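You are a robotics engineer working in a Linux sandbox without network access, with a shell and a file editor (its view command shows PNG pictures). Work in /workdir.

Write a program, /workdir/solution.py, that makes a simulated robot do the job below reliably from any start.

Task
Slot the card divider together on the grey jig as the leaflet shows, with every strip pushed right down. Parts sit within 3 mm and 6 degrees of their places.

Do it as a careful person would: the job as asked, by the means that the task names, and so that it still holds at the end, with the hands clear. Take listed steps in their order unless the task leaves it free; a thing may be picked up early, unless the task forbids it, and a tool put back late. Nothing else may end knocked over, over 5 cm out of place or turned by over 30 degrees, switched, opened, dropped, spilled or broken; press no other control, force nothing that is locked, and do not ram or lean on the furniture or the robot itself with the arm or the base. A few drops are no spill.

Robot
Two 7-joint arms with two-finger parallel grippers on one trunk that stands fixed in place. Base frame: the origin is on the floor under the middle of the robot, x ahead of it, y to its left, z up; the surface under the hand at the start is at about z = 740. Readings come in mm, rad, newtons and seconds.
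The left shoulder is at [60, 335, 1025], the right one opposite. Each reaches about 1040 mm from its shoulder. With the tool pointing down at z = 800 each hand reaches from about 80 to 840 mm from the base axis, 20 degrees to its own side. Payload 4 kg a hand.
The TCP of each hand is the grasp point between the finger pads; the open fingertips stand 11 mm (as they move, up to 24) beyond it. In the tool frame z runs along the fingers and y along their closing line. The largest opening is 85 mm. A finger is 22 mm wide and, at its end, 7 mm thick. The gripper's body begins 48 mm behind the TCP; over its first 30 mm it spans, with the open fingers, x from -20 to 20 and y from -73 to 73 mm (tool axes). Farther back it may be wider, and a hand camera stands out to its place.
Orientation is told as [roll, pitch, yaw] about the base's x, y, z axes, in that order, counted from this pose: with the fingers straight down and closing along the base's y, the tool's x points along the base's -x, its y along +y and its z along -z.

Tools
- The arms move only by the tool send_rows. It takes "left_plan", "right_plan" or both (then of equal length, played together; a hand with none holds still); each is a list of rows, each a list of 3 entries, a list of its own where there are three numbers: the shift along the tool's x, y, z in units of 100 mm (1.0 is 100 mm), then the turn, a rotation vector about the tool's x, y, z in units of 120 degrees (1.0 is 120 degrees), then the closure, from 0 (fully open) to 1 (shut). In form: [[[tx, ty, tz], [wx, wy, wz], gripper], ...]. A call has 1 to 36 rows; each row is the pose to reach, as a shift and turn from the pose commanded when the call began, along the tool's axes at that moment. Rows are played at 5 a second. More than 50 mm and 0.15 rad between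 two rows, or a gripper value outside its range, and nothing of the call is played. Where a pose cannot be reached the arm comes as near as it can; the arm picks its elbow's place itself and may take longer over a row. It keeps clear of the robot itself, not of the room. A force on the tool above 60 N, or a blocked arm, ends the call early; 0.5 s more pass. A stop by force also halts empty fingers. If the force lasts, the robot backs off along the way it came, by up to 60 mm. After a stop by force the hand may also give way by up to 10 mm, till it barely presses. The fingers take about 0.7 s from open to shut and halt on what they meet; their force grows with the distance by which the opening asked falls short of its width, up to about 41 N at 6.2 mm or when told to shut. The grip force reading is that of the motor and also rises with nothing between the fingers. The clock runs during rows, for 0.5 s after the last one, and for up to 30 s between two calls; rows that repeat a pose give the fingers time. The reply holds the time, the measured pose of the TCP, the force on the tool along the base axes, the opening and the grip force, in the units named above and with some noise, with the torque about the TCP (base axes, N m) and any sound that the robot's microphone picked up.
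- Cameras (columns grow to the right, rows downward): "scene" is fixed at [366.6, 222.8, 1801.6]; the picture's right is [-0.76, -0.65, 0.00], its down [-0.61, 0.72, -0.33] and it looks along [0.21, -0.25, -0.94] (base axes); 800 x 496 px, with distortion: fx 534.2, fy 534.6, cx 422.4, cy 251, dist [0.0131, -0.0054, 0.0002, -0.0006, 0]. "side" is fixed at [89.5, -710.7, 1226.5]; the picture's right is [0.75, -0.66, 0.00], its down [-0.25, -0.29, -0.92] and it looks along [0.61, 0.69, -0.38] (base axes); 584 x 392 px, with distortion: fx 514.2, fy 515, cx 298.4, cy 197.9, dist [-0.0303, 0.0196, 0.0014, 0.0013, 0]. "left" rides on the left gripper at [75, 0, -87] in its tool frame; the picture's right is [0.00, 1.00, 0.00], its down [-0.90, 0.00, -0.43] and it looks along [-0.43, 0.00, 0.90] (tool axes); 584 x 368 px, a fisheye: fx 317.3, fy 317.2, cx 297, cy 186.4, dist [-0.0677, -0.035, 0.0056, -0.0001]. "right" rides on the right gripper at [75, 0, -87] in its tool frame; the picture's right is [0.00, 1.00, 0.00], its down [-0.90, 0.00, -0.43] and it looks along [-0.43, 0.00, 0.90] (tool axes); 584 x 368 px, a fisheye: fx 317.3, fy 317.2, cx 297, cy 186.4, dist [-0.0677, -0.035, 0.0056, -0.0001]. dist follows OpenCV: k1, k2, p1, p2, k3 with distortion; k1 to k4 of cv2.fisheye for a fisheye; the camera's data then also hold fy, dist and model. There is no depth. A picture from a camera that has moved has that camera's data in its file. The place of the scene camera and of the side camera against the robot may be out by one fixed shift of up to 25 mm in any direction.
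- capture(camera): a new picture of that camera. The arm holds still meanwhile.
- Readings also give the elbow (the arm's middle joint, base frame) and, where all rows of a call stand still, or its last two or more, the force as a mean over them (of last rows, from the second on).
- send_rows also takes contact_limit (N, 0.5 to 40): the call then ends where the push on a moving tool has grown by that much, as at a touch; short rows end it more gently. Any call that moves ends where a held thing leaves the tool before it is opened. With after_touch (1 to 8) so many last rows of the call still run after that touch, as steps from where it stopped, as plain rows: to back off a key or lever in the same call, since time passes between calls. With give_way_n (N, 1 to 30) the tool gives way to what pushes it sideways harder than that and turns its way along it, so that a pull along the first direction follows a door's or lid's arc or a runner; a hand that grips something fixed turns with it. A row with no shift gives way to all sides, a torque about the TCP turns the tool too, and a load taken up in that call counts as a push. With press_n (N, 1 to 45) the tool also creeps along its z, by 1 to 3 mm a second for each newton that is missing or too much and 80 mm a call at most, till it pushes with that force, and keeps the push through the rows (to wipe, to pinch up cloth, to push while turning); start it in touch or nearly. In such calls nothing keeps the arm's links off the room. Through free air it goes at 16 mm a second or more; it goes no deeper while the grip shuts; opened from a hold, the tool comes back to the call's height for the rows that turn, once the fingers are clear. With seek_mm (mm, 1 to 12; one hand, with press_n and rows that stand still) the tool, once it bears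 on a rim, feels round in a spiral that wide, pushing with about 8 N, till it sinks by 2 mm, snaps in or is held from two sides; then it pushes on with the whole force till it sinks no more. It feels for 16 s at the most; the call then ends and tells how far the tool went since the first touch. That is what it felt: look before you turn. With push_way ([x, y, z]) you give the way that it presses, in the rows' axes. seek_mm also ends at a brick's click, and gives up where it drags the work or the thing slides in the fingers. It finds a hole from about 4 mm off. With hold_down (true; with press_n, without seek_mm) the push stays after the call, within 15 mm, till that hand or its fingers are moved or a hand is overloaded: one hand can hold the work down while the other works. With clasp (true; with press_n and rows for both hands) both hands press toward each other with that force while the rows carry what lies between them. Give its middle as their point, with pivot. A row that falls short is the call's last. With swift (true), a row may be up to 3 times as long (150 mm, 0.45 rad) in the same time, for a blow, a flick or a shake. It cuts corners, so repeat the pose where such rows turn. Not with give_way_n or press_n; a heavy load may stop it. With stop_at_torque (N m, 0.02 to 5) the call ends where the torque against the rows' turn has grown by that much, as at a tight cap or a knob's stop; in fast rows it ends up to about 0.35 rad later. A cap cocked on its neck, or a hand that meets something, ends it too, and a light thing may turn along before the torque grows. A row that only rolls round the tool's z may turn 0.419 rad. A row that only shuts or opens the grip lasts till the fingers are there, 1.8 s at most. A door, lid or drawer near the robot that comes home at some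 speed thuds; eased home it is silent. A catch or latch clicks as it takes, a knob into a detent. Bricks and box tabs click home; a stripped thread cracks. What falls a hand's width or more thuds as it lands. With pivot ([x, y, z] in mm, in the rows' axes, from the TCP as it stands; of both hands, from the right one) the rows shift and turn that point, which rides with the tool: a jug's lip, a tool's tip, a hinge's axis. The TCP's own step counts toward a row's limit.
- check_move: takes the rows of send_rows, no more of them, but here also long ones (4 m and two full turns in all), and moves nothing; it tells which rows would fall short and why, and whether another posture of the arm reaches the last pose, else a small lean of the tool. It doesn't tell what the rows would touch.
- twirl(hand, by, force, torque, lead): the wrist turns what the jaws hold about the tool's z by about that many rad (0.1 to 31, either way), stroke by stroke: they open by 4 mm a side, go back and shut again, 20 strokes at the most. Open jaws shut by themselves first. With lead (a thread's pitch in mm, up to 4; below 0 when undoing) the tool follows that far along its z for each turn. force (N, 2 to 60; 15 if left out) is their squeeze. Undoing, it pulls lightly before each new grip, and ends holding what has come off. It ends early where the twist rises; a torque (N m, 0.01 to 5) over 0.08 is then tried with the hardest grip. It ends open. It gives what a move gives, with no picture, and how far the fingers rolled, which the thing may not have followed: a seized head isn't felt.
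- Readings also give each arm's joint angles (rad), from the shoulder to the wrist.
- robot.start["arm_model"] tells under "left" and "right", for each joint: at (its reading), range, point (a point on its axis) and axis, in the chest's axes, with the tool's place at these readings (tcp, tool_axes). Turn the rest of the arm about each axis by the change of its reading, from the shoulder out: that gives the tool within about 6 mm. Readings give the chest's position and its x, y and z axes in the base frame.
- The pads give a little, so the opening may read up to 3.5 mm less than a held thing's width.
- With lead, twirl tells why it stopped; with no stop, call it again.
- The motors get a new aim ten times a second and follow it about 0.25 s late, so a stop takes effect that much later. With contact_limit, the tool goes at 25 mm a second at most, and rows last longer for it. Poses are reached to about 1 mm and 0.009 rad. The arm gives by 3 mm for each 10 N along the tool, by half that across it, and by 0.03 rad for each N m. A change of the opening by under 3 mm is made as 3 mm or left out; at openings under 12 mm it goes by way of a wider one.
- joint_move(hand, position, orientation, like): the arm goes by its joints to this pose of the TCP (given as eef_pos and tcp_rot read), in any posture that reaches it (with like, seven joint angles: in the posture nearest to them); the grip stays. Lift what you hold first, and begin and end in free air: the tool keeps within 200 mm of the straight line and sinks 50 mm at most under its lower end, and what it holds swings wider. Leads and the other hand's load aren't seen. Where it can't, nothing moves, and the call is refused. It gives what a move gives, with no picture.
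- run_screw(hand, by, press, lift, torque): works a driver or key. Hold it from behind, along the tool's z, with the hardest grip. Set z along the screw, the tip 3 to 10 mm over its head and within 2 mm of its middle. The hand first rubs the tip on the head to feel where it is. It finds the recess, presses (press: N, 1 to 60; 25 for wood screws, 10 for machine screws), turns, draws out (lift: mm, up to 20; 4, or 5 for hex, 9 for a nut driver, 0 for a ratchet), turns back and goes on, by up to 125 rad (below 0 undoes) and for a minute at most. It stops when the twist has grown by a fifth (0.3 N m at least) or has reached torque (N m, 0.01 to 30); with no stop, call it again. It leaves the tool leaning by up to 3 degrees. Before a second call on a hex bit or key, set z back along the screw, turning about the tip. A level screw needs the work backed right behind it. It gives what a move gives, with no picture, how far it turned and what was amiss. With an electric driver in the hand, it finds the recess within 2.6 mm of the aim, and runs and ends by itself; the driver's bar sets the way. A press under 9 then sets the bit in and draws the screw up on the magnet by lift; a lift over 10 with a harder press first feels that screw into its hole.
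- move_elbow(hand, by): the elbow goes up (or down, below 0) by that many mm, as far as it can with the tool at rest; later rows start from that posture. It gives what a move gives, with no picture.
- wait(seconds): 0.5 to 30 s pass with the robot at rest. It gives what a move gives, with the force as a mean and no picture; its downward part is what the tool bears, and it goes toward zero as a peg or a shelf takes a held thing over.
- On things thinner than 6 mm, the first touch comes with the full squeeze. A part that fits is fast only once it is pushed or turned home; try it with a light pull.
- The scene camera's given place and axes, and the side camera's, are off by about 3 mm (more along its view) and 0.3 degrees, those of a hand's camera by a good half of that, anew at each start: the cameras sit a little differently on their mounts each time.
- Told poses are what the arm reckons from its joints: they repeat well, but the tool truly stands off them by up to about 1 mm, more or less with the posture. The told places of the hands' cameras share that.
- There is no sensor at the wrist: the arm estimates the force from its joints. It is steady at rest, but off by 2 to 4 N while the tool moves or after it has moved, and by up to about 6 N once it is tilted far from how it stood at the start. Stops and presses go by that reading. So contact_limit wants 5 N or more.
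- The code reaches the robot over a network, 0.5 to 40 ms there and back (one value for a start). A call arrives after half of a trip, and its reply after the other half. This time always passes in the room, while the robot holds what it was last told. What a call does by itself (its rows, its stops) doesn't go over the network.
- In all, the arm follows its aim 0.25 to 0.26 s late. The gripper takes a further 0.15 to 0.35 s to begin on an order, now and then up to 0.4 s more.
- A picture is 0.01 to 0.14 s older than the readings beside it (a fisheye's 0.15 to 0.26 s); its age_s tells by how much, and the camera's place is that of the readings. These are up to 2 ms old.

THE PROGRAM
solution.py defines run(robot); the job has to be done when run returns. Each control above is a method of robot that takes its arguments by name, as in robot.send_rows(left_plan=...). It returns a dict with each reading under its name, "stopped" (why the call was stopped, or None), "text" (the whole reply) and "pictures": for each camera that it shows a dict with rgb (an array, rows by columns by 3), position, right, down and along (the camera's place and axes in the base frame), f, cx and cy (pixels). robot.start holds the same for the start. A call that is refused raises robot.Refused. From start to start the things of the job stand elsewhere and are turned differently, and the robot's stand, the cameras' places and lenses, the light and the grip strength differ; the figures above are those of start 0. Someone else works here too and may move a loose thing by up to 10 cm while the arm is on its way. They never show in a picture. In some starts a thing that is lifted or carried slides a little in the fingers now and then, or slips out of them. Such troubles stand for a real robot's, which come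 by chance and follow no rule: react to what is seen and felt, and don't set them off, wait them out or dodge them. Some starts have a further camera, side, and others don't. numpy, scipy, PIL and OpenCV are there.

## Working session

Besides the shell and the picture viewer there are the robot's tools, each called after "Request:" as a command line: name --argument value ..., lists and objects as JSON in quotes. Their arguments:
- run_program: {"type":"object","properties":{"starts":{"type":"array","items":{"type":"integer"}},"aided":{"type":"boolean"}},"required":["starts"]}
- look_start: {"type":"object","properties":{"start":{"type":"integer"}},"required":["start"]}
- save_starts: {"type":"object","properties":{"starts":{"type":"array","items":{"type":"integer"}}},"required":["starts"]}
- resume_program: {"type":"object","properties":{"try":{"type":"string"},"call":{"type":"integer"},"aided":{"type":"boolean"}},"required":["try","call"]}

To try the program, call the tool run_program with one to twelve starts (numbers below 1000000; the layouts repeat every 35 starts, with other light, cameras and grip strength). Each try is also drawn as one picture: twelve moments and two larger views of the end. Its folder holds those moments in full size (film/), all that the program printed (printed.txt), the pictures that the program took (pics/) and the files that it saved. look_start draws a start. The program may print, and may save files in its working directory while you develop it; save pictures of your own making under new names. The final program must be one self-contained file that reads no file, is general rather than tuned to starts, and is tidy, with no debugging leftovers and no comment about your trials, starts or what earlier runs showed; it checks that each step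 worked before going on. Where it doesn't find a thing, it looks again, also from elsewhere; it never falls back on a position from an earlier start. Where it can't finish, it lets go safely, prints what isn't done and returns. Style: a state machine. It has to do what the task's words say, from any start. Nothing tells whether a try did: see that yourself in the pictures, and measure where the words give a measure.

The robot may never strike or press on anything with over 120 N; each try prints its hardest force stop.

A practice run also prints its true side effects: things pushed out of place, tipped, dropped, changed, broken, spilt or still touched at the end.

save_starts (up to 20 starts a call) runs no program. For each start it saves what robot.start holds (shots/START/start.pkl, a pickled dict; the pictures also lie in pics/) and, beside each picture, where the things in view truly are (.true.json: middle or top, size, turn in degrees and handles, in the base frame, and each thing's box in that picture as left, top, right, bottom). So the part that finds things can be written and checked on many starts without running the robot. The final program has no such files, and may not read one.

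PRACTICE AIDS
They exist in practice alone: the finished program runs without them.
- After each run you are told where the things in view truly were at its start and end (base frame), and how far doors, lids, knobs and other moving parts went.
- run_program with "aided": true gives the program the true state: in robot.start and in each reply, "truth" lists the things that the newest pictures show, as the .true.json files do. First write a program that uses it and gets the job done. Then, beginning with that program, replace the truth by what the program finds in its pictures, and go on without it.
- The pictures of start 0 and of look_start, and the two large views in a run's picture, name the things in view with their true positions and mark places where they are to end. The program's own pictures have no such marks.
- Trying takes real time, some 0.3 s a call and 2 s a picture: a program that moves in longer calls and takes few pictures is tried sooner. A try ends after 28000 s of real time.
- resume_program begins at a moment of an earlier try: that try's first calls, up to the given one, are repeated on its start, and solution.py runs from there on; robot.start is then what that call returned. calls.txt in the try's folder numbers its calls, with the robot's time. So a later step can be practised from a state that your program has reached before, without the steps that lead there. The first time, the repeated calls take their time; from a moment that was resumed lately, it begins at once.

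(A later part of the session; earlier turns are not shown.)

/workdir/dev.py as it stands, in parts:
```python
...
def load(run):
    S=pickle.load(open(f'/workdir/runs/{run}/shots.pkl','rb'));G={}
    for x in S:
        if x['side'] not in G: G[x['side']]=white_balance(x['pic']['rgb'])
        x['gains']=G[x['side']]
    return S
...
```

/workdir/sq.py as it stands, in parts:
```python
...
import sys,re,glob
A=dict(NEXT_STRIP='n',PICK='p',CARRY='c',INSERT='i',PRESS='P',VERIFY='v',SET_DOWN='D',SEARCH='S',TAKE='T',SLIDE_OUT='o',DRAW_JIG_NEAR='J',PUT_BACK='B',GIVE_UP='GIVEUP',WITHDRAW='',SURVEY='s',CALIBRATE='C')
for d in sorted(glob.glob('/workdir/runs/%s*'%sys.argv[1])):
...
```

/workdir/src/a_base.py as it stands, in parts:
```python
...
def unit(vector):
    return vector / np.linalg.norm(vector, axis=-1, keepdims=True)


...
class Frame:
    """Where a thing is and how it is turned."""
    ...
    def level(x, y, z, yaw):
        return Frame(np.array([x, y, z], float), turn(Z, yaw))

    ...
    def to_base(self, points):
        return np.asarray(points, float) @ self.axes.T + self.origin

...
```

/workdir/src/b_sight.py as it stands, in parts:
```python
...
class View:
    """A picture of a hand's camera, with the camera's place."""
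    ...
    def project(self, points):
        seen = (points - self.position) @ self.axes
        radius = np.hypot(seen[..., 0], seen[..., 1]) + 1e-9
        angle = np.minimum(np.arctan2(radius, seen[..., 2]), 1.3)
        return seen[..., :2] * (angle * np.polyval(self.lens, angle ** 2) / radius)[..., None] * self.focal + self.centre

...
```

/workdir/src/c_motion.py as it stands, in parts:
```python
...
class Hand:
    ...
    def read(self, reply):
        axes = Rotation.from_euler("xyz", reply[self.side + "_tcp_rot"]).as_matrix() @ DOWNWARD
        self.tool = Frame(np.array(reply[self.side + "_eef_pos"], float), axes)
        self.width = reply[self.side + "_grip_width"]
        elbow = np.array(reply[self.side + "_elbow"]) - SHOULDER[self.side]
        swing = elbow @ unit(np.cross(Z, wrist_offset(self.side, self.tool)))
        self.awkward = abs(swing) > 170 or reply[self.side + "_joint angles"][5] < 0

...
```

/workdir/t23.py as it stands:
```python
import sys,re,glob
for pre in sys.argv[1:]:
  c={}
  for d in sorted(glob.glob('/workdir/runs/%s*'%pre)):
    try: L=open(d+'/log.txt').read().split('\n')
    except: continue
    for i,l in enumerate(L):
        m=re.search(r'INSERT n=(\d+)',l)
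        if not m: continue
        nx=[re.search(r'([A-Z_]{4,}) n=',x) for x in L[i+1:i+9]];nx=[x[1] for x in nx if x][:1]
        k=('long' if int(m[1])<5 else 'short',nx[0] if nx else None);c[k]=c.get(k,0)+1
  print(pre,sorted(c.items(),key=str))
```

Request:
run_program --starts '[449,450,451,452,453,454,455,456]' --aided true

```text
start 449: the program ran to its end; ended at 1540 s after 706 calls; force stops 0; side effects: none; picture: runs/056_start449/film.png
truly, at the start (base frame, mm): divider jig middle [678.0, -34.0, 763.0], turned -90.0 degrees; long divider strip middle [612.0, 271.0, 781.0], turned -80.0 degrees; long divider strip middle [649.0, 278.0, 781.0], turned -80.0 degrees; long divider strip middle [686.0, 284.0, 781.0], turned -80.0 degrees; long divider strip middle [724.0, 291.0, 781.0], turned -80.0 degrees; long divider strip middle [761.0, 297.0, 781.0], turned -80.0 degrees; short divider strip middle [583.0, -325.0, 781.0], turned -90.0 degrees; short divider strip middle [621.0, -325.0, 781.0], turned -90.0 degrees; short divider strip middle [659.0, -325.0, 781.0], turned -90.0 degrees; short divider strip middle [697.0, -325.0, 781.0], turned -90.0 degrees; short divider strip middle [735.0, -325.0, 781.0], turned -90.0 degrees; short divider strip middle [773.0, -325.0, 781.0], turned -90.0 degrees; short strip stand middle [678.0, -325.0, 755.0], turned -90.0 degrees; long strip stand middle [686.0, 284.0, 755.0], turned -80.0 degrees
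truly, at the end (base frame, mm): divider jig middle [680.0, -34.0, 763.0], turned -90.0 degrees; long divider strip middle [756.0, -33.0, 795.0], turned -90.0 degrees; long divider strip middle [718.0, -33.0, 795.0], turned -90.0 degrees; long divider strip middle [680.0, -33.0, 795.0], turned -90.0 degrees; long divider strip middle [642.0, -33.0, 795.0], turned -90.0 degrees; long divider strip middle [604.0, -33.0, 795.0], turned -90.0 degrees; short divider strip middle [680.0, 62.0, 795.0], turned 180.0 degrees; short divider strip middle [680.0, -129.0, 795.0], turned 180.0 degrees; short divider strip middle [680.0, 24.0, 795.0], turned 0.0 degrees; short divider strip middle [680.0, -14.0, 795.0], turned 180.0 degrees; short divider strip middle [680.0, -52.0, 795.0], turned 180.0 degrees; short divider strip middle [680.0, -90.0, 795.0], turned 180.0 degrees; short strip stand middle [678.0, -325.0, 755.0], turned -90.0 degrees; long strip stand middle [686.0, 285.0, 755.0], turned -80.0 degrees
A long strip has slipped out of the fingers.
A long strip has slipped out of the fingers.
A long strip has slipped out of the fingers.
A short strip has slipped out of the fingers.
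A short strip has slipped out of the fingers.
A short strip has slipped out of the fingers.

start 450: the program ran to its end; ended at 1145 s after 556 calls; force stops 0; side effects: none; picture: runs/056_start450/film.png
truly, at the start (base frame, mm): divider jig middle [728.0, 66.0, 763.0], turned -90.0 degrees; long divider strip middle [644.0, 380.0, 781.0], turned -94.0 degrees; long divider strip middle [682.0, 377.0, 781.0], turned -94.0 degrees; long divider strip middle [720.0, 374.0, 781.0], turned -94.0 degrees; long divider strip middle [758.0, 372.0, 781.0], turned -94.0 degrees; long divider strip middle [796.0, 369.0, 781.0], turned -94.0 degrees; short divider strip middle [633.0, -225.0, 781.0], turned -90.0 degrees; short divider strip middle [671.0, -225.0, 781.0], turned -90.0 degrees; short divider strip middle [709.0, -225.0, 781.0], turned -90.0 degrees; short divider strip middle [747.0, -225.0, 781.0], turned -90.0 degrees; short divider strip middle [785.0, -225.0, 781.0], turned -90.0 degrees; short divider strip middle [823.0, -225.0, 781.0], turned -90.0 degrees; short strip stand middle [728.0, -225.0, 755.0], turned -90.0 degrees
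truly, at the end (base frame, mm): divider jig middle [728.0, 68.0, 763.0], turned -90.0 degrees; long divider strip middle [804.0, 68.0, 795.0], turned -90.0 degrees; long divider strip middle [766.0, 68.0, 795.0], turned -90.0 degrees; long divider strip middle [728.0, 68.0, 795.0], turned -90.0 degrees; long divider strip middle [690.0, 67.0, 795.0], turned -90.0 degrees; long divider strip middle [652.0, 67.0, 795.0], turned -90.0 degrees; short divider strip middle [727.0, 163.0, 795.0], turned -179.0 degrees; short divider strip middle [728.0, -28.0, 795.0], turned -179.0 degrees; short divider strip middle [727.0, 125.0, 795.0], turned -180.0 degrees; short divider strip middle [727.0, 86.0, 795.0], turned -180.0 degrees; short divider strip middle [727.0, 49.0, 795.0], turned -180.0 degrees; short divider strip middle [727.0, 11.0, 795.0], turned -180.0 degrees; long strip stand middle [720.0, 372.0, 755.0], turned -94.0 degrees
A long strip has slipped out of the fingers.
A long strip has slipped out of the fingers.
A long strip has slipped out of the fingers.
A short strip has slipped out of the fingers.
A short strip has slipped out of the fingers.
A short strip has slipped out of the fingers.
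A short strip does not sit right yet.

start 451: the program ran to its end; ended at 2072 s after 937 calls; force stops 0; side effects: none; picture: runs/056_start451/film.png
truly, at the start (base frame, mm): divider jig middle [728.0, -84.0, 763.0], turned -90.0 degrees; long divider strip middle [642.0, 231.0, 781.0], turned -88.0 degrees; long divider strip middle [680.0, 232.0, 781.0], turned -88.0 degrees; long divider strip middle [718.0, 234.0, 781.0], turned -88.0 degrees; long divider strip middle [756.0, 235.0, 781.0], turned -88.0 degrees; long divider strip middle [794.0, 237.0, 781.0], turned -88.0 degrees; short divider strip middle [633.0, -375.0, 781.0], turned -90.0 degrees; short divider strip middle [671.0, -375.0, 781.0], turned -90.0 degrees; short divider strip middle [709.0, -375.0, 781.0], turned -90.0 degrees; short divider strip middle [747.0, -375.0, 781.0], turned -90.0 degrees; short divider strip middle [785.0, -375.0, 781.0], turned -90.0 degrees; short divider strip middle [823.0, -375.0, 781.0], turned -90.0 degrees; short strip stand middle [728.0, -375.0, 755.0], turned -90.0 degrees
truly, at the end (base frame, mm): divider jig middle [729.0, -84.0, 763.0], turned -90.0 degrees; long divider strip middle [806.0, -84.0, 795.0], turned 90.0 degrees; long divider strip middle [768.0, -84.0, 795.0], turned -90.0 degrees; long divider strip middle [729.0, -83.0, 795.0], turned -90.0 degrees; long divider strip middle [692.0, -83.0, 795.0], turned -90.0 degrees; long divider strip middle [653.0, -83.0, 795.0], turned -90.0 degrees; short divider strip middle [730.0, 12.0, 795.0], turned 180.0 degrees; short divider strip middle [728.0, -179.0, 795.0], turned 180.0 degrees; short divider strip middle [729.0, -27.0, 795.0], turned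 180.0 degrees; short divider strip middle [729.0, -64.0, 795.0], turned 180.0 degrees; short divider strip middle [729.0, -102.0, 795.0], turned 180.0 degrees; short divider strip middle [729.0, -140.0, 795.0], turned 180.0 degrees; short strip stand middle [729.0, -375.0, 755.0], turned -90.0 degrees
A long strip has slipped out of the fingers.
A long strip has slipped out of the fingers.
A long strip has slipped out of the fingers.
A short strip has slipped out of the fingers.
A short strip has slipped out of the fingers.
A short strip does not sit right yet.
A short strip has slipped out of the fingers.
A short strip has slipped out of the fingers.
A short strip has slipped out of the fingers.

start 452: the program ran to its end; ended at 1336 s after 634 calls; force stops 0; side effects: none; picture: runs/056_start452/film.png
truly, at the start (base frame, mm): divider jig middle [628.0, -84.0, 763.0], turned -90.0 degrees; long divider strip middle [560.0, 216.0, 781.0], turned -88.0 degrees; long divider strip middle [598.0, 218.0, 781.0], turned -88.0 degrees; long divider strip middle [636.0, 219.0, 781.0], turned -88.0 degrees; long divider strip middle [674.0, 220.0, 781.0], turned -88.0 degrees; long divider strip middle [712.0, 222.0, 781.0], turned -88.0 degrees; short divider strip middle [533.0, -375.0, 781.0], turned -90.0 degrees; short divider strip middle [571.0, -375.0, 781.0], turned -90.0 degrees; short divider strip middle [609.0, -375.0, 781.0], turned -90.0 degrees; short divider strip middle [647.0, -375.0, 781.0], turned -90.0 degrees; short divider strip middle [685.0, -375.0, 781.0], turned -90.0 degrees; short divider strip middle [723.0, -375.0, 781.0], turned -90.0 degrees; short strip stand middle [628.0, -375.0, 755.0], turned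 -90.0 degrees; long strip stand middle [636.0, 219.0, 755.0], turned -88.0 degrees
truly, at the end (base frame, mm): divider jig middle [629.0, -84.0, 763.0], turned -90.0 degrees; long divider strip middle [704.0, -84.0, 795.0], turned -90.0 degrees; long divider strip middle [666.0, -84.0, 795.0], turned -90.0 degrees; long divider strip middle [628.0, -83.0, 795.0], turned -90.0 degrees; long divider strip middle [591.0, -83.0, 795.0], turned -90.0 degrees; long divider strip middle [553.0, -83.0, 795.0], turned -90.0 degrees; short divider strip middle [629.0, 12.0, 795.0], turned 180.0 degrees; short divider strip middle [628.0, -179.0, 795.0], turned 180.0 degrees; short divider strip middle [628.0, -27.0, 795.0], turned 180.0 degrees; short divider strip middle [628.0, -65.0, 795.0], turned 180.0 degrees; short divider strip middle [628.0, -103.0, 795.0], turned 180.0 degrees; short divider strip middle [628.0, -141.0, 795.0], turned 180.0 degrees; short strip stand middle [617.0, -375.0, 755.0], turned -90.0 degrees; long strip stand middle [626.0, 219.0, 755.0], turned -87.0 degrees
A long strip has slipped out of the fingers.
A long strip has slipped out of the fingers.
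A long strip has slipped out of the fingers.
A short strip has slipped out of the fingers.
A short strip has slipped out of the fingers.
A short strip has slipped out of the fingers.
A short strip has slipped out of the fingers.

start 453: the program ran to its end; ended at 1607 s after 735 calls; force stops 0; side effects: none; picture: runs/056_start453/film.png
truly, at the start (base frame, mm): divider jig middle [628.0, 16.0, 763.0], turned -90.0 degrees; long divider strip middle [557.0, 360.0, 781.0], turned -96.0 degrees; long divider strip middle [595.0, 356.0, 781.0], turned -96.0 degrees; long divider strip middle [633.0, 352.0, 781.0], turned -96.0 degrees; long divider strip middle [671.0, 348.0, 781.0], turned -96.0 degrees; long divider strip middle [708.0, 344.0, 781.0], turned -96.0 degrees; short divider strip middle [533.0, -275.0, 781.0], turned -90.0 degrees; short divider strip middle [571.0, -275.0, 781.0], turned -90.0 degrees; short divider strip middle [609.0, -275.0, 781.0], turned -90.0 degrees; short divider strip middle [647.0, -275.0, 781.0], turned -90.0 degrees; short divider strip middle [685.0, -275.0, 781.0], turned -90.0 degrees; short divider strip middle [723.0, -275.0, 781.0], turned -90.0 degrees; short strip stand middle [628.0, -275.0, 755.0], turned -90.0 degrees; long strip stand middle [633.0, 352.0, 755.0], turned -96.0 degrees
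truly, at the end (base frame, mm): divider jig middle [626.0, 17.0, 763.0], turned -90.0 degrees; long divider strip middle [702.0, 17.0, 795.0], turned -90.0 degrees; long divider strip middle [664.0, 17.0, 795.0], turned -91.0 degrees; long divider strip middle [626.0, 17.0, 795.0], turned -90.0 degrees; long divider strip middle [588.0, 18.0, 795.0], turned -91.0 degrees; long divider strip middle [550.0, 18.0, 795.0], turned -90.0 degrees; short divider strip middle [627.0, 113.0, 795.0], turned 180.0 degrees; short divider strip middle [625.0, -78.0, 795.0], turned 179.0 degrees; short divider strip middle [626.0, 75.0, 795.0], turned 180.0 degrees; short divider strip middle [626.0, 36.0, 795.0], turned 180.0 degrees; short divider strip middle [626.0, -1.0, 795.0], turned 179.0 degrees; short divider strip middle [625.0, -39.0, 795.0], turned -1.0 degrees; long strip stand middle [625.0, 353.0, 755.0], turned -98.0 degrees; short strip stand middle [627.0, -276.0, 755.0], turned -90.0 degrees
A long strip has slipped out of the fingers.
A long strip has slipped out of the fingers.
A long strip has slipped out of the fingers.
A short strip has slipped out of the fingers.
A short strip has slipped out of the fingers.
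A short strip has slipped out of the fingers.
A short strip has slipped out of the fingers.

start 454: the program ran to its end; ended at 1609 s after 728 calls; force stops 0; side effects: none; picture: runs/056_start454/film.png
truly, at the start (base frame, mm): divider jig middle [628.0, -84.0, 763.0], turned -90.0 degrees; long divider strip middle [564.0, 248.0, 781.0], turned -87.0 degrees; long divider strip middle [602.0, 250.0, 781.0], turned -87.0 degrees; long divider strip middle [640.0, 252.0, 781.0], turned -87.0 degrees; long divider strip middle [678.0, 254.0, 781.0], turned -87.0 degrees; long divider strip middle [716.0, 256.0, 781.0], turned -87.0 degrees; short divider strip middle [533.0, -375.0, 781.0], turned -90.0 degrees; short divider strip middle [571.0, -375.0, 781.0], turned -90.0 degrees; short divider strip middle [609.0, -375.0, 781.0], turned -90.0 degrees; short divider strip middle [647.0, -375.0, 781.0], turned -90.0 degrees; short divider strip middle [685.0, -375.0, 781.0], turned -90.0 degrees; short divider strip middle [723.0, -375.0, 781.0], turned -90.0 degrees; short strip stand middle [628.0, -375.0, 755.0], turned -90.0 degrees; long strip stand middle [640.0, 252.0, 755.0], turned -87.0 degrees; divider leaflet middle [871.0, -51.0, 873.0], turned -91.0 degrees
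truly, at the end (base frame, mm): divider jig middle [629.0, -83.0, 763.0], turned -90.0 degrees; long divider strip middle [705.0, -82.0, 795.0], turned -90.0 degrees; long divider strip middle [667.0, -83.0, 795.0], turned -90.0 degrees; long divider strip middle [629.0, -83.0, 795.0], turned -90.0 degrees; long divider strip middle [591.0, -84.0, 795.0], turned 90.0 degrees; long divider strip middle [553.0, -84.0, 795.0], turned -90.0 degrees; short divider strip middle [628.0, 12.0, 795.0], turned 1.0 degrees; short divider strip middle [629.0, -179.0, 795.0], turned -179.0 degrees; short divider strip middle [628.0, -26.0, 795.0], turned -179.0 degrees; short divider strip middle [628.0, -64.0, 795.0], turned -179.0 degrees; short divider strip middle [628.0, -102.0, 795.0], turned 0.0 degrees; short divider strip middle [629.0, -141.0, 795.0], turned -180.0 degrees; short strip stand middle [617.0, -375.0, 755.0], turned -90.0 degrees; long strip stand middle [633.0, 253.0, 755.0], turned -86.0 degrees
A long strip has slipped out of the fingers.
A long strip has slipped out of the fingers.
A long strip has slipped out of the fingers.
A short strip has slipped out of the fingers.
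A short strip has slipped out of the fingers.
A short strip has slipped out of the fingers.

start 455: the program ran to its end; ended at 1125 s after 532 calls; force stops 0; side effects: none; picture: runs/056_start455/film.png
truly, at the start (base frame, mm): divider jig middle [678.0, -34.0, 763.0], turned -90.0 degrees; long divider strip middle [594.0, 292.0, 781.0], turned -78.0 degrees; long divider strip middle [631.0, 299.0, 781.0], turned -78.0 degrees; long divider strip middle [668.0, 307.0, 781.0], turned -78.0 degrees; long divider strip middle [705.0, 315.0, 781.0], turned -78.0 degrees; long divider strip middle [742.0, 322.0, 781.0], turned -78.0 degrees; short divider strip middle [583.0, -325.0, 781.0], turned -90.0 degrees; short divider strip middle [621.0, -325.0, 781.0], turned -90.0 degrees; short divider strip middle [659.0, -325.0, 781.0], turned -90.0 degrees; short divider strip middle [697.0, -325.0, 781.0], turned -90.0 degrees; short divider strip middle [735.0, -325.0, 781.0], turned -90.0 degrees; short divider strip middle [773.0, -325.0, 781.0], turned -90.0 degrees; long strip stand middle [668.0, 307.0, 755.0], turned -78.0 degrees; short strip stand middle [678.0, -325.0, 755.0], turned -90.0 degrees; divider leaflet middle [925.0, 23.0, 873.0], turned -89.0 degrees
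truly, at the end (base frame, mm): divider jig middle [677.0, -33.0, 763.0], turned -90.0 degrees; long divider strip middle [753.0, -32.0, 795.0], turned -90.0 degrees; long divider strip middle [715.0, -33.0, 795.0], turned -90.0 degrees; long divider strip middle [677.0, -33.0, 795.0], turned -90.0 degrees; long divider strip middle [639.0, -33.0, 795.0], turned -90.0 degrees; long divider strip middle [601.0, -33.0, 795.0], turned -90.0 degrees; short divider strip middle [676.0, 63.0, 795.0], turned -180.0 degrees; short divider strip middle [677.0, -128.0, 795.0], turned -180.0 degrees; short divider strip middle [676.0, 24.0, 795.0], turned -180.0 degrees; short divider strip middle [676.0, -14.0, 795.0], turned -180.0 degrees; short divider strip middle [677.0, -52.0, 795.0], turned -180.0 degrees; short divider strip middle [677.0, -90.0, 795.0], turned 0.0 degrees; long strip stand middle [664.0, 306.0, 755.0], turned -78.0 degrees; short strip stand middle [677.0, -325.0, 755.0], turned -90.0 degrees
A long strip has slipped out of the fingers.
A long strip has slipped out of the fingers.
A long strip has slipped out of the fingers.
A short strip has slipped out of the fingers.
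A short strip has slipped out of the fingers.
A short strip has slipped out of the fingers.

start 456: the program ran to its end; ended at 1263 s after 599 calls; force stops 0; side effects: none; picture: runs/056_start456/film.png
truly, at the start (base frame, mm): divider jig middle [628.0, 66.0, 763.0], turned -90.0 degrees; long divider strip middle [558.0, 372.0, 781.0], turned -93.0 degrees; long divider strip middle [595.0, 370.0, 781.0], turned -93.0 degrees; long divider strip middle [633.0, 368.0, 781.0], turned -93.0 degrees; long divider strip middle [671.0, 366.0, 781.0], turned -93.0 degrees; long divider strip middle [709.0, 364.0, 781.0], turned -93.0 degrees; short divider strip middle [533.0, -225.0, 781.0], turned -90.0 degrees; short divider strip middle [571.0, -225.0, 781.0], turned -90.0 degrees; short divider strip middle [609.0, -225.0, 781.0], turned -90.0 degrees; short divider strip middle [647.0, -225.0, 781.0], turned -90.0 degrees; short divider strip middle [685.0, -225.0, 781.0], turned -90.0 degrees; short divider strip middle [723.0, -225.0, 781.0], turned -90.0 degrees; short strip stand middle [628.0, -225.0, 755.0], turned -90.0 degrees; long strip stand middle [633.0, 368.0, 755.0], turned -93.0 degrees; divider leaflet middle [876.0, 104.0, 873.0], turned -90.0 degrees
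truly, at the end (base frame, mm): divider jig middle [630.0, 66.0, 763.0], turned -90.0 degrees; long divider strip middle [706.0, 66.0, 795.0], turned -90.0 degrees; long divider strip middle [668.0, 67.0, 795.0], turned -90.0 degrees; long divider strip middle [630.0, 67.0, 795.0], turned -90.0 degrees; long divider strip middle [592.0, 67.0, 795.0], turned -90.0 degrees; long divider strip middle [555.0, 67.0, 795.0], turned -90.0 degrees; short divider strip middle [630.0, 162.0, 795.0], turned 180.0 degrees; short divider strip middle [630.0, -29.0, 795.0], turned 180.0 degrees; short divider strip middle [630.0, 123.0, 795.0], turned 180.0 degrees; short divider strip middle [630.0, 85.0, 795.0], turned 180.0 degrees; short divider strip middle [630.0, 47.0, 795.0], turned 180.0 degrees; short divider strip middle [630.0, 9.0, 795.0], turned 180.0 degrees; long strip stand middle [632.0, 368.0, 755.0], turned -93.0 degrees; short strip stand middle [625.0, -225.0, 755.0], turned -89.0 degrees
A long strip has slipped out of the fingers.
A long strip has slipped out of the fingers.
A long strip has slipped out of the fingers.
A short strip has slipped out of the fingers.
A short strip has slipped out of the fingers.
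A short strip has slipped out of the fingers.
```

```bash
cd /workdir; sed -i "s/SLIDE_OUT='o',/SLIDE_OUT='o',LAY_FLAT='L',/" sq.py; cat > odd.sh <<'E'
#!/bin/sh
python sq.py $1 | grep -v -E "^ +[0-9]+ (sCJ)?npc!?(\(drop [0-9.]+\))?S\[[^]E]*\](TDnpciPv|npciPv|Pv|(T>S\[[^]E]*\])?[o=]+TDnpciPv)$|nB+$" | cut -c1-330
E
chmod +x odd.sh; ./odd.sh 056; python t23.py 056
```

```text
056_start449 END todo 0 t 1540.2
   7 npc(drop 0.26)S[.38 z2 u88]T>S[.44 z2 u87]T=S[.54 z5 u86]T>S[.60 z1 u89]o=ooo=o=oTDnpciPv
   8 npc(drop 0.21)S[.34 z16 u117]TLS[.53 z2 u91]o=o=oTDnpciPv
056_start450 END todo 0 t 1145.1
   6 npc(drop 0.59)S[.24 z17 u72]TDDnpciPv
   8 npc(drop 0.16)S[.73 z41 u0]npciciPv
056_start451 END todo 0 t 2072.2
   0 sCJnpc(drop 0.35)S[.33 z5 u94]T>S[.55 z1 u90]o=ooo=o=oS[.36 z2 u90]o=oTDnpciPv
   2 npc(drop 0.22)S[.58 z42 u2][.66 z41 u0]npciPv
   7 npciciPv
   9 npc(drop 0.48)S[.71 z12 u89]T>S[.74 z6 u94]T=S[.43 z3 u91]ooo=o=oTDnpciPv
   10 npc(drop 0.23)S[.44 z5 u97]T>S[.56 z3 u94]o=ooo=o=oTDnpc!S[.48 z38 u1]npciPv
056_start452 END todo 0 t 1335.6
   10 npc(drop 0.49)S[.92 z5 u95]T>S[.95 z5 u96]T=S[.78 z2 u91]ooo=oTDnpciPv
056_start453 END todo 0 t 1607.0
   4 npc(drop 0.44)S[.88 z2 u90]ooS[.91 z2 u90]ooo=o=oTDnpciPv
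   10 npc(drop 0.66)S[.38 z58 u71]TDnpc!S[.56 z5 u98]T>S[.80 z2 u92]o=ooo=oTDnpciPv
056_start454 END todo 0 t 1608.7
   3 npc(drop 0.47)S[.77 z2 u90]ooS[.81 z3 u90]o=ooo=o=oTDnpciPv
   5 npc(drop 0.23)S[.90 z3 u91]o=ooo=~o=oTDnpciPv
056_start455 END todo 0 t 1124.8
056_start456 END todo 0 t 1263.2
   2 npc(drop 0.92)S[.46 z46 u89]T~S[.50 z47 u90]T~S[.50 z47 u90]TDnpciPv
   5 npc(drop 0.70)S[.91 z94 u89]T~~S[.94 z94 u90]TDnpciPv
056 [(('long', 'PRESS'), 39), (('short', 'CARRY'), 2), (('short', 'PRESS'), 45)]
```

```bash
cd /workdir; cat > t29.py <<'E'
import sys,glob,pickle
src=''.join(open('src/'+f).read() for f in('a_base.py','b_sight.py'))
exec(src)
class H: pass
out=[]
for r in sys.argv[1:]:
    sh=pickle.load(open(glob.glob('runs/'+r)[0]+'/shots.pkl','rb'));best=None
    for s in sh:
        t=[t for t in s['truth'] or [] if 'leaflet' in t['name']]
        if not t: continue
        t=t[0];c=np.array(t['centre']);p=s['pic'];d=c-np.array(p['position']);cos=unit(d)@np.array(p['along'])
        sc=(cos>0.80)/np.linalg.norm(d)*unit(d)[0]
        if best is None or sc>best[0]: best=(sc,s,t)
    sc,s,t=best
    if not out: print(t)
    h=H();h.tool=Frame(s['at'],s['axes']);h.camera_shift=s['shift'];h.gains=np.ones(3,np.float32);h.width=s['width'];v=View(s['pic'],h)
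    F=Frame.level(*t['centre'],np.radians(t['yaw']+90));lean=float(__import__('os').environ.get('L',0.3))
    u,w=np.meshgrid(np.linspace(210,-210,560),np.linspace(150,-150,400))
    px=v.project(F.to_base(np.stack([w*np.sin(lean),u,w*np.cos(lean)],-1))).astype(np.float32)
    out.append(cv2.remap(s['pic']['rgb'],px,None,cv2.INTER_CUBIC))
cv2.imwrite('v/a.png',np.vstack([np.hstack(out[k:k+3]) for k in range(0,len(out),3)])[...,::-1])
E
python t29.py 056_start449 056_start452 056_start453 056_start454 056_start456 051_start448
```

```text
{'name': 'divider leaflet', 'centre': [926.0, 26.0, 873.0], 'size': [420.0, 193.0, 265.0], 'yaw': -88.0, 'tilt': 0, 'foot_top_z': [740.0, 1005.0]}
```

View /workdir/v/a.png

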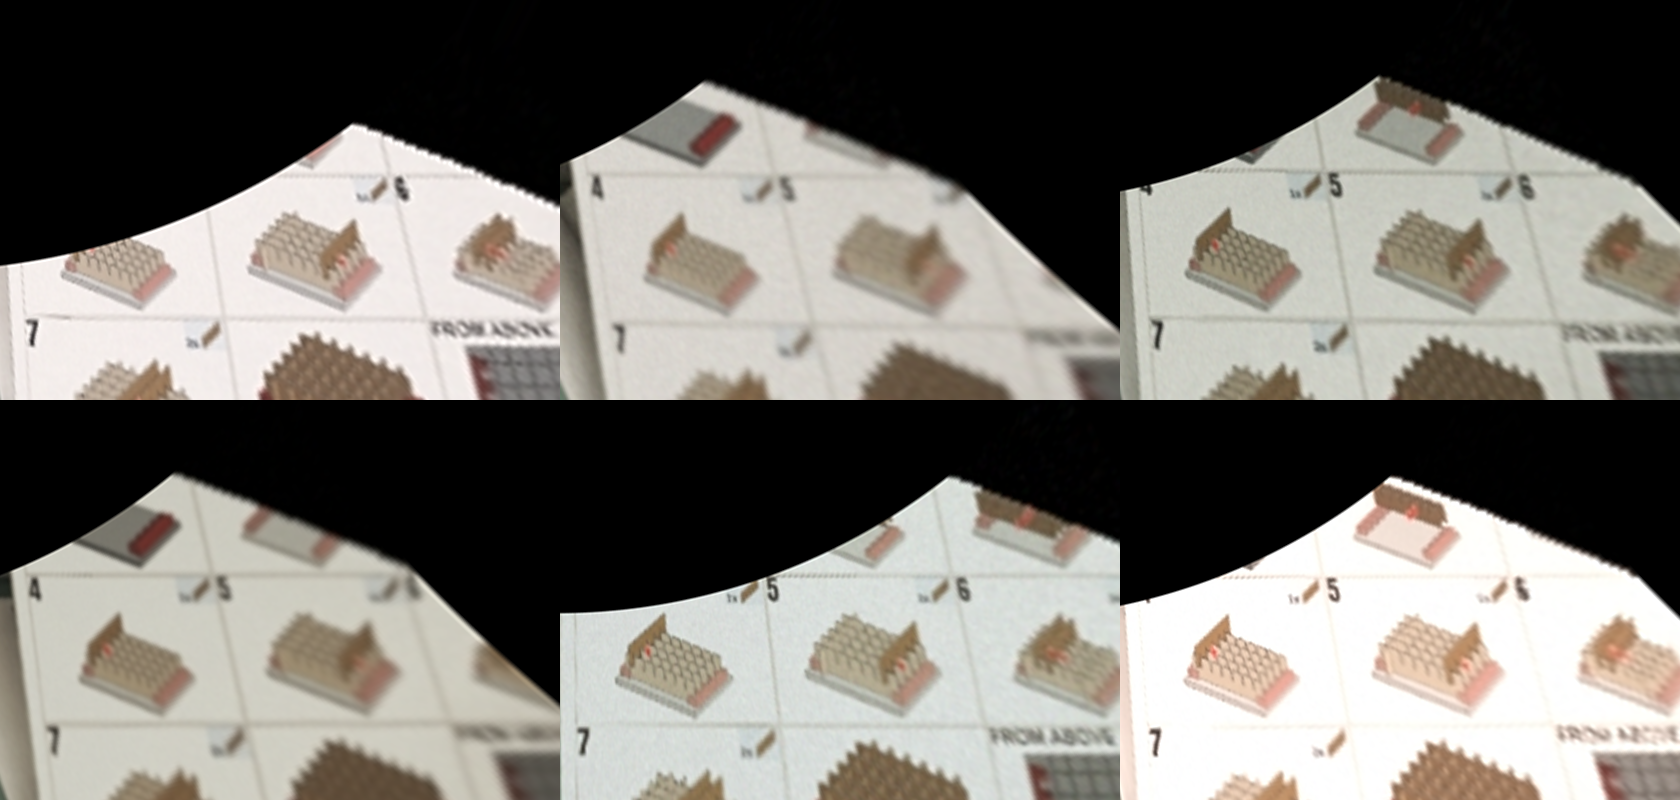

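```bash
cd /workdir; for r in runs/0[3-5]*_start*; do [ -f $r/log.txt ] || continue; n=$(grep -c "DRAW_JIG_NEAR" $r/log.txt); [ $n -gt 1 ] && echo $r J=$n $(grep "DRAW_JIG_NEAR" $r/log.txt | sed -E 's/.*(n=[0-9]+ t=[0-9]+).*/\1/' | tr '\n' ' ') $(tail -1 $r/log.txt | cut -c1-14); done | cut -c1-150; ls -d runs/0[3-5]*_start* | wc -l
cat > lint.py <<'E'
import ast,re,sys
src=''.join(open('src/'+f).read() for f in('a_base.py','b_sight.py','c_motion.py','d_stray.py','d_take.py','e_job.py'))
t=ast.parse(src)
names=set()
for n in ast.walk(t):
    if isinstance(n,(ast.FunctionDef,ast.ClassDef)): names.add(n.name)
    elif isinstance(n,ast.Name) and isinstance(n.ctx,ast.Store): names.add(n.id)
    elif isinstance(n,ast.Attribute) and isinstance(n.ctx,ast.Store): names.add(n.attr)
    elif isinstance(n,ast.alias): names.add(n.asname or n.name)
    elif isinstance(n,ast.arg): names.add(n.arg)
print('used once:',[n for n in sorted(names) if len(re.findall(r'\b%s\b'%n,src))<2])
for f in ast.walk(t):
    if isinstance(f,ast.FunctionDef):
        st={n.id for n in ast.walk(f) if isinstance(n,ast.Name) and isinstance(n.ctx,ast.Store)}|{a.arg for a in f.args.args}
        ld={n.id for n in ast.walk(f) if isinstance(n,ast.Name) and isinstance(n.ctx,ast.Load)}
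        if st-ld-{'_','self'}: print('unused in',f.name,st-ld-{'_','self'})
L=src.split('\n');print(len(L),'lines; over 120:',sum(len(l)>120 for l in L),'over 130:',sum(len(l)>130 for l in L))
if len(sys.argv)>1:
    for l in L:
        if len(l)>int(sys.argv[1]): print(len(l),l)
E
python lint.py 120
```

```text
runs/040_start418 J=3 n=0 t=65 n=0 t=92 n=0 t=123 END todo 0 t 1
runs/047_start436 J=3 n=0 t=62 n=0 t=88 n=0 t=119 END todo 8 t 1
83
used once: ['__matmul__', 'calibrate', 'carry', 'draw_jig_near', 'give_up', 'next_strip', 'put_back', 'slide_out', 'survey', 'verify', 'visible', 'withdraw']
1486 lines; over 120: 47 over 130: 13
121         return seen[..., :2] * (angle * np.polyval(self.lens, angle ** 2) / radius)[..., None] * self.focal + self.centre
123         angle = np.interp(np.linalg.norm(offsets, axis=-1), angles * np.polyval(self.lens, angles ** 2), angles)[..., None]
127         return points, lambda moved: -np.nan_to_num(np.abs(self.view.sample(image, moved, np.nan) - expected), nan=0.3).sum(-1)
125         tries = best + lattice(*[step * np.arange(-count, count + 1) for step, count in zip(steps, np.round(spans / steps))])
127     for spans, steps in [((search, search, 0, 0.45), (16, 16, 1, 0.15)), ((48, 48, 0, 0.1), (8, 8, 1, 0.1))] if search else []:
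129     frame = best_fit(frame, *Pattern(view, shape(frame), behind, red_tops).outlines(1.3), (1, 1, 2, 0.006), (0.5, 0.5, 2, 0.003))
131         strip = best_fit(strip, *Pattern(view, strip_blocks(kind, strip), behind).outlines(blur), (0, span, 0, 0), (1, step, 1, 1))
124     edges = [ORIGIN] + [Frame.level(0, side * CORNER_CUT / 2, 0, side * np.pi / 4).child(side * 70 * Y) for side in (-1, 1)]
150         pairs = values[..., inside] - np.flip(values[..., ~inside].reshape(*values.shape[:-1], len(edges), 4, -1), -2).reshape(*values.shape[:-1], -1)
122         lines = np.stack(np.broadcast_arrays(self.ALONG, offset[..., None] + slope[..., None] * self.ALONG, self.top), -1)
126         wave, matches = max(((wave, match(wave, motions)) for wave in self.waves(view, tool)), key=lambda pair: pair[1].max())
138             self.arrive(self.robot.joint_move(hand=self.side, position=goal.origin.tolist(), orientation=orientation, like=posture), goal)
127     """A picture's edges, up to 1 strong and with twice their direction as the phase; and how rough it is around each pixel."""
131         missing = cv2.GaussianBlur(expected, (0, 0), 1.0) * np.clip(1 - 3 * np.maximum(rough, flat(find_edges(view.rgb)[1])), 0, 1)
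146         self.area = free * (tan * np.maximum(strange, 1.5 * missing) - 1.5 * (1 - cv2.dilate(tan, np.ones((3, 3)))) - 0.6 * rough * (1 - strange))
121         self.edges = free * edges * cv2.dilate(tan, np.ones((5, 5))) * (1 - 0.85 * cv2.dilate(expected, np.ones((5, 5))))
136         row, column = (np.clip(self.camera[k] + 0.5 + rays[..., k] * self.camera[2], 0, self.SIZE - 1).astype(np.int32) for k in (0, 1))
154         return np.mean([each.score(faces, axes[..., 0], outlines, directions) for each in evidence], axis=0) - 0.02 * sunk - 0.05 * (axes[:, 2, 2] < -0.6)
133     origins[:, 2] = TABLE_Z + np.abs(axes[:, 2]) @ [1.5, kind.length / 2, HEIGHT / 2] + np.minimum(random.exponential(25, count), 92)
127     for width, keep, brood, rounds in [(9, 500, 10, 5), (6, 250, 14, 6), (4, 100, 24, 8), (2.5, 30, 40, 10), (1.5, 8, 80, 10)]:
142             turned = np.repeat(axes, brood, 0) @ Rotation.from_rotvec(size * random.normal(size=(keep * brood, 3)) / [90, 35, 90]).as_matrix()
139             strip, agreement = sorted((slide_to_fit(view, kind, place, blocks) for view in views), key=lambda fit: fit[1])[len(views) // 2]
128     """A pinch on the top edge or, with a flip, on the other. The tool is slanted in the strip's plane, and skewed out of it."""
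125     """The best pinch for which the arm has the reach and the hand has room, or None; with more variety, a less usual one."""
125     options = lattice((0, np.pi), alongs, np.linspace(-0.78, 0.78, 7), np.arange(-0.87, 0.9, 0.174), (-np.pi / 2, np.pi / 2))
135             between = lattice(np.linspace(-13, 13, 5), np.linspace(-0.5, 0.5, 21) * pinch.opening, tip_depth(0) - np.arange(-2, 31, 8))
121     """Points behind a strip's edge, low enough to push it along a heading, each with a cost for being off the middle."""
132             merits = np.where(np.logical_or.accumulate(barred | hindered | (spans < REACH[0]) | (spans > REACH[1])), -np.inf, gains)
128 BETWEEN_WALLS = [(0, 0, 0, -5, 37, -0.06), (4, 4, 0, -5, 31.5, -0.06), (4.5, 4.5, 0, -5, 28.5, -0.06), (3, 3, 0, -5, 25, -0.06),
130                  (0, 0, 0, 4.5, 24, -0.06), (0, 4.5, 0, 3.3, 20, -0.025), (0, 5.5, 0, 2.8, 18, -0.015), (0, 5.5, 0, 2.3, 15.5, 0),
124                 state = next(way_out for way_out in (State.GIVE_UP, State.WITHDRAW, State.DONE) if not self.visits[way_out])
125         return [block for fixture in self.fixtures if fixture is not without and fixture.frame for block in fixture.blocks()]
123             stand.frame = self.find(stand, self.hands[stand.side], Frame.level(680, 320 * OUTWARD[stand.side], TABLE_Z, 0))
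128                 frames.append(self.fit(stand, hand.look_down(stand.frame.to_base(-50 * X), stand.frame.yaw + yaw), stand.frame))
126         self.workplace = self.jig.frame.shifted(-max(*pulls, self.jig.frame.to_base(max(LONG.places) * X)[0] - front_row) * X)
128         """Carries the held strip over the things, through the tool poses as seen from above; tells whether it is still held."""
128             one, other, along, shift, rise, tilt = (np.interp(turns, range(len(path)), column) for column in np.transpose(path))
126             poses.append(place.child([sine * (one + other) / 2, shift + cosine * along, rise], axes) @ self.in_hand.inverse())
128         return [self.stand.frame @ place_in_stand(row) for row in self.kind.rows[:len(self.kind.rows) - len(self.stand.strips)]]
127         """Stands the held strip in the front row of its stand, to take it anew. If it misses, the stand is looked at again."""
126         """The strip's pose and its score, as seen about a frame. What shows far from there is looked at again from nearer."""
124             strip, score = find_strip(self.kind, self.hand.look_around(around.origin), self.blocks(), around.origin, places)
129         for around in (self.strip, self.yard, self.stand.frame, self.jig.frame, self.jig.frame.shifted(-170 * X), self.jig.home):
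122         """Takes the strip by its faces, as it lies. If there is no room for that, it is dragged toward the open table."""
125         """Works a strip that lies flat along the table's side, top edge outward, till its end stands out over the corner."""
124         strip, agreement = max((locate(view, partial(strip_blocks, kind), self.blocks(), guess, 48.0) for guess in guesses),
133             if heights_under(strip.origin, self.blocks(), kind.length / 2 + 5) == TABLE_Z and corner.to_local(strip.origin)[0] < -80:
```

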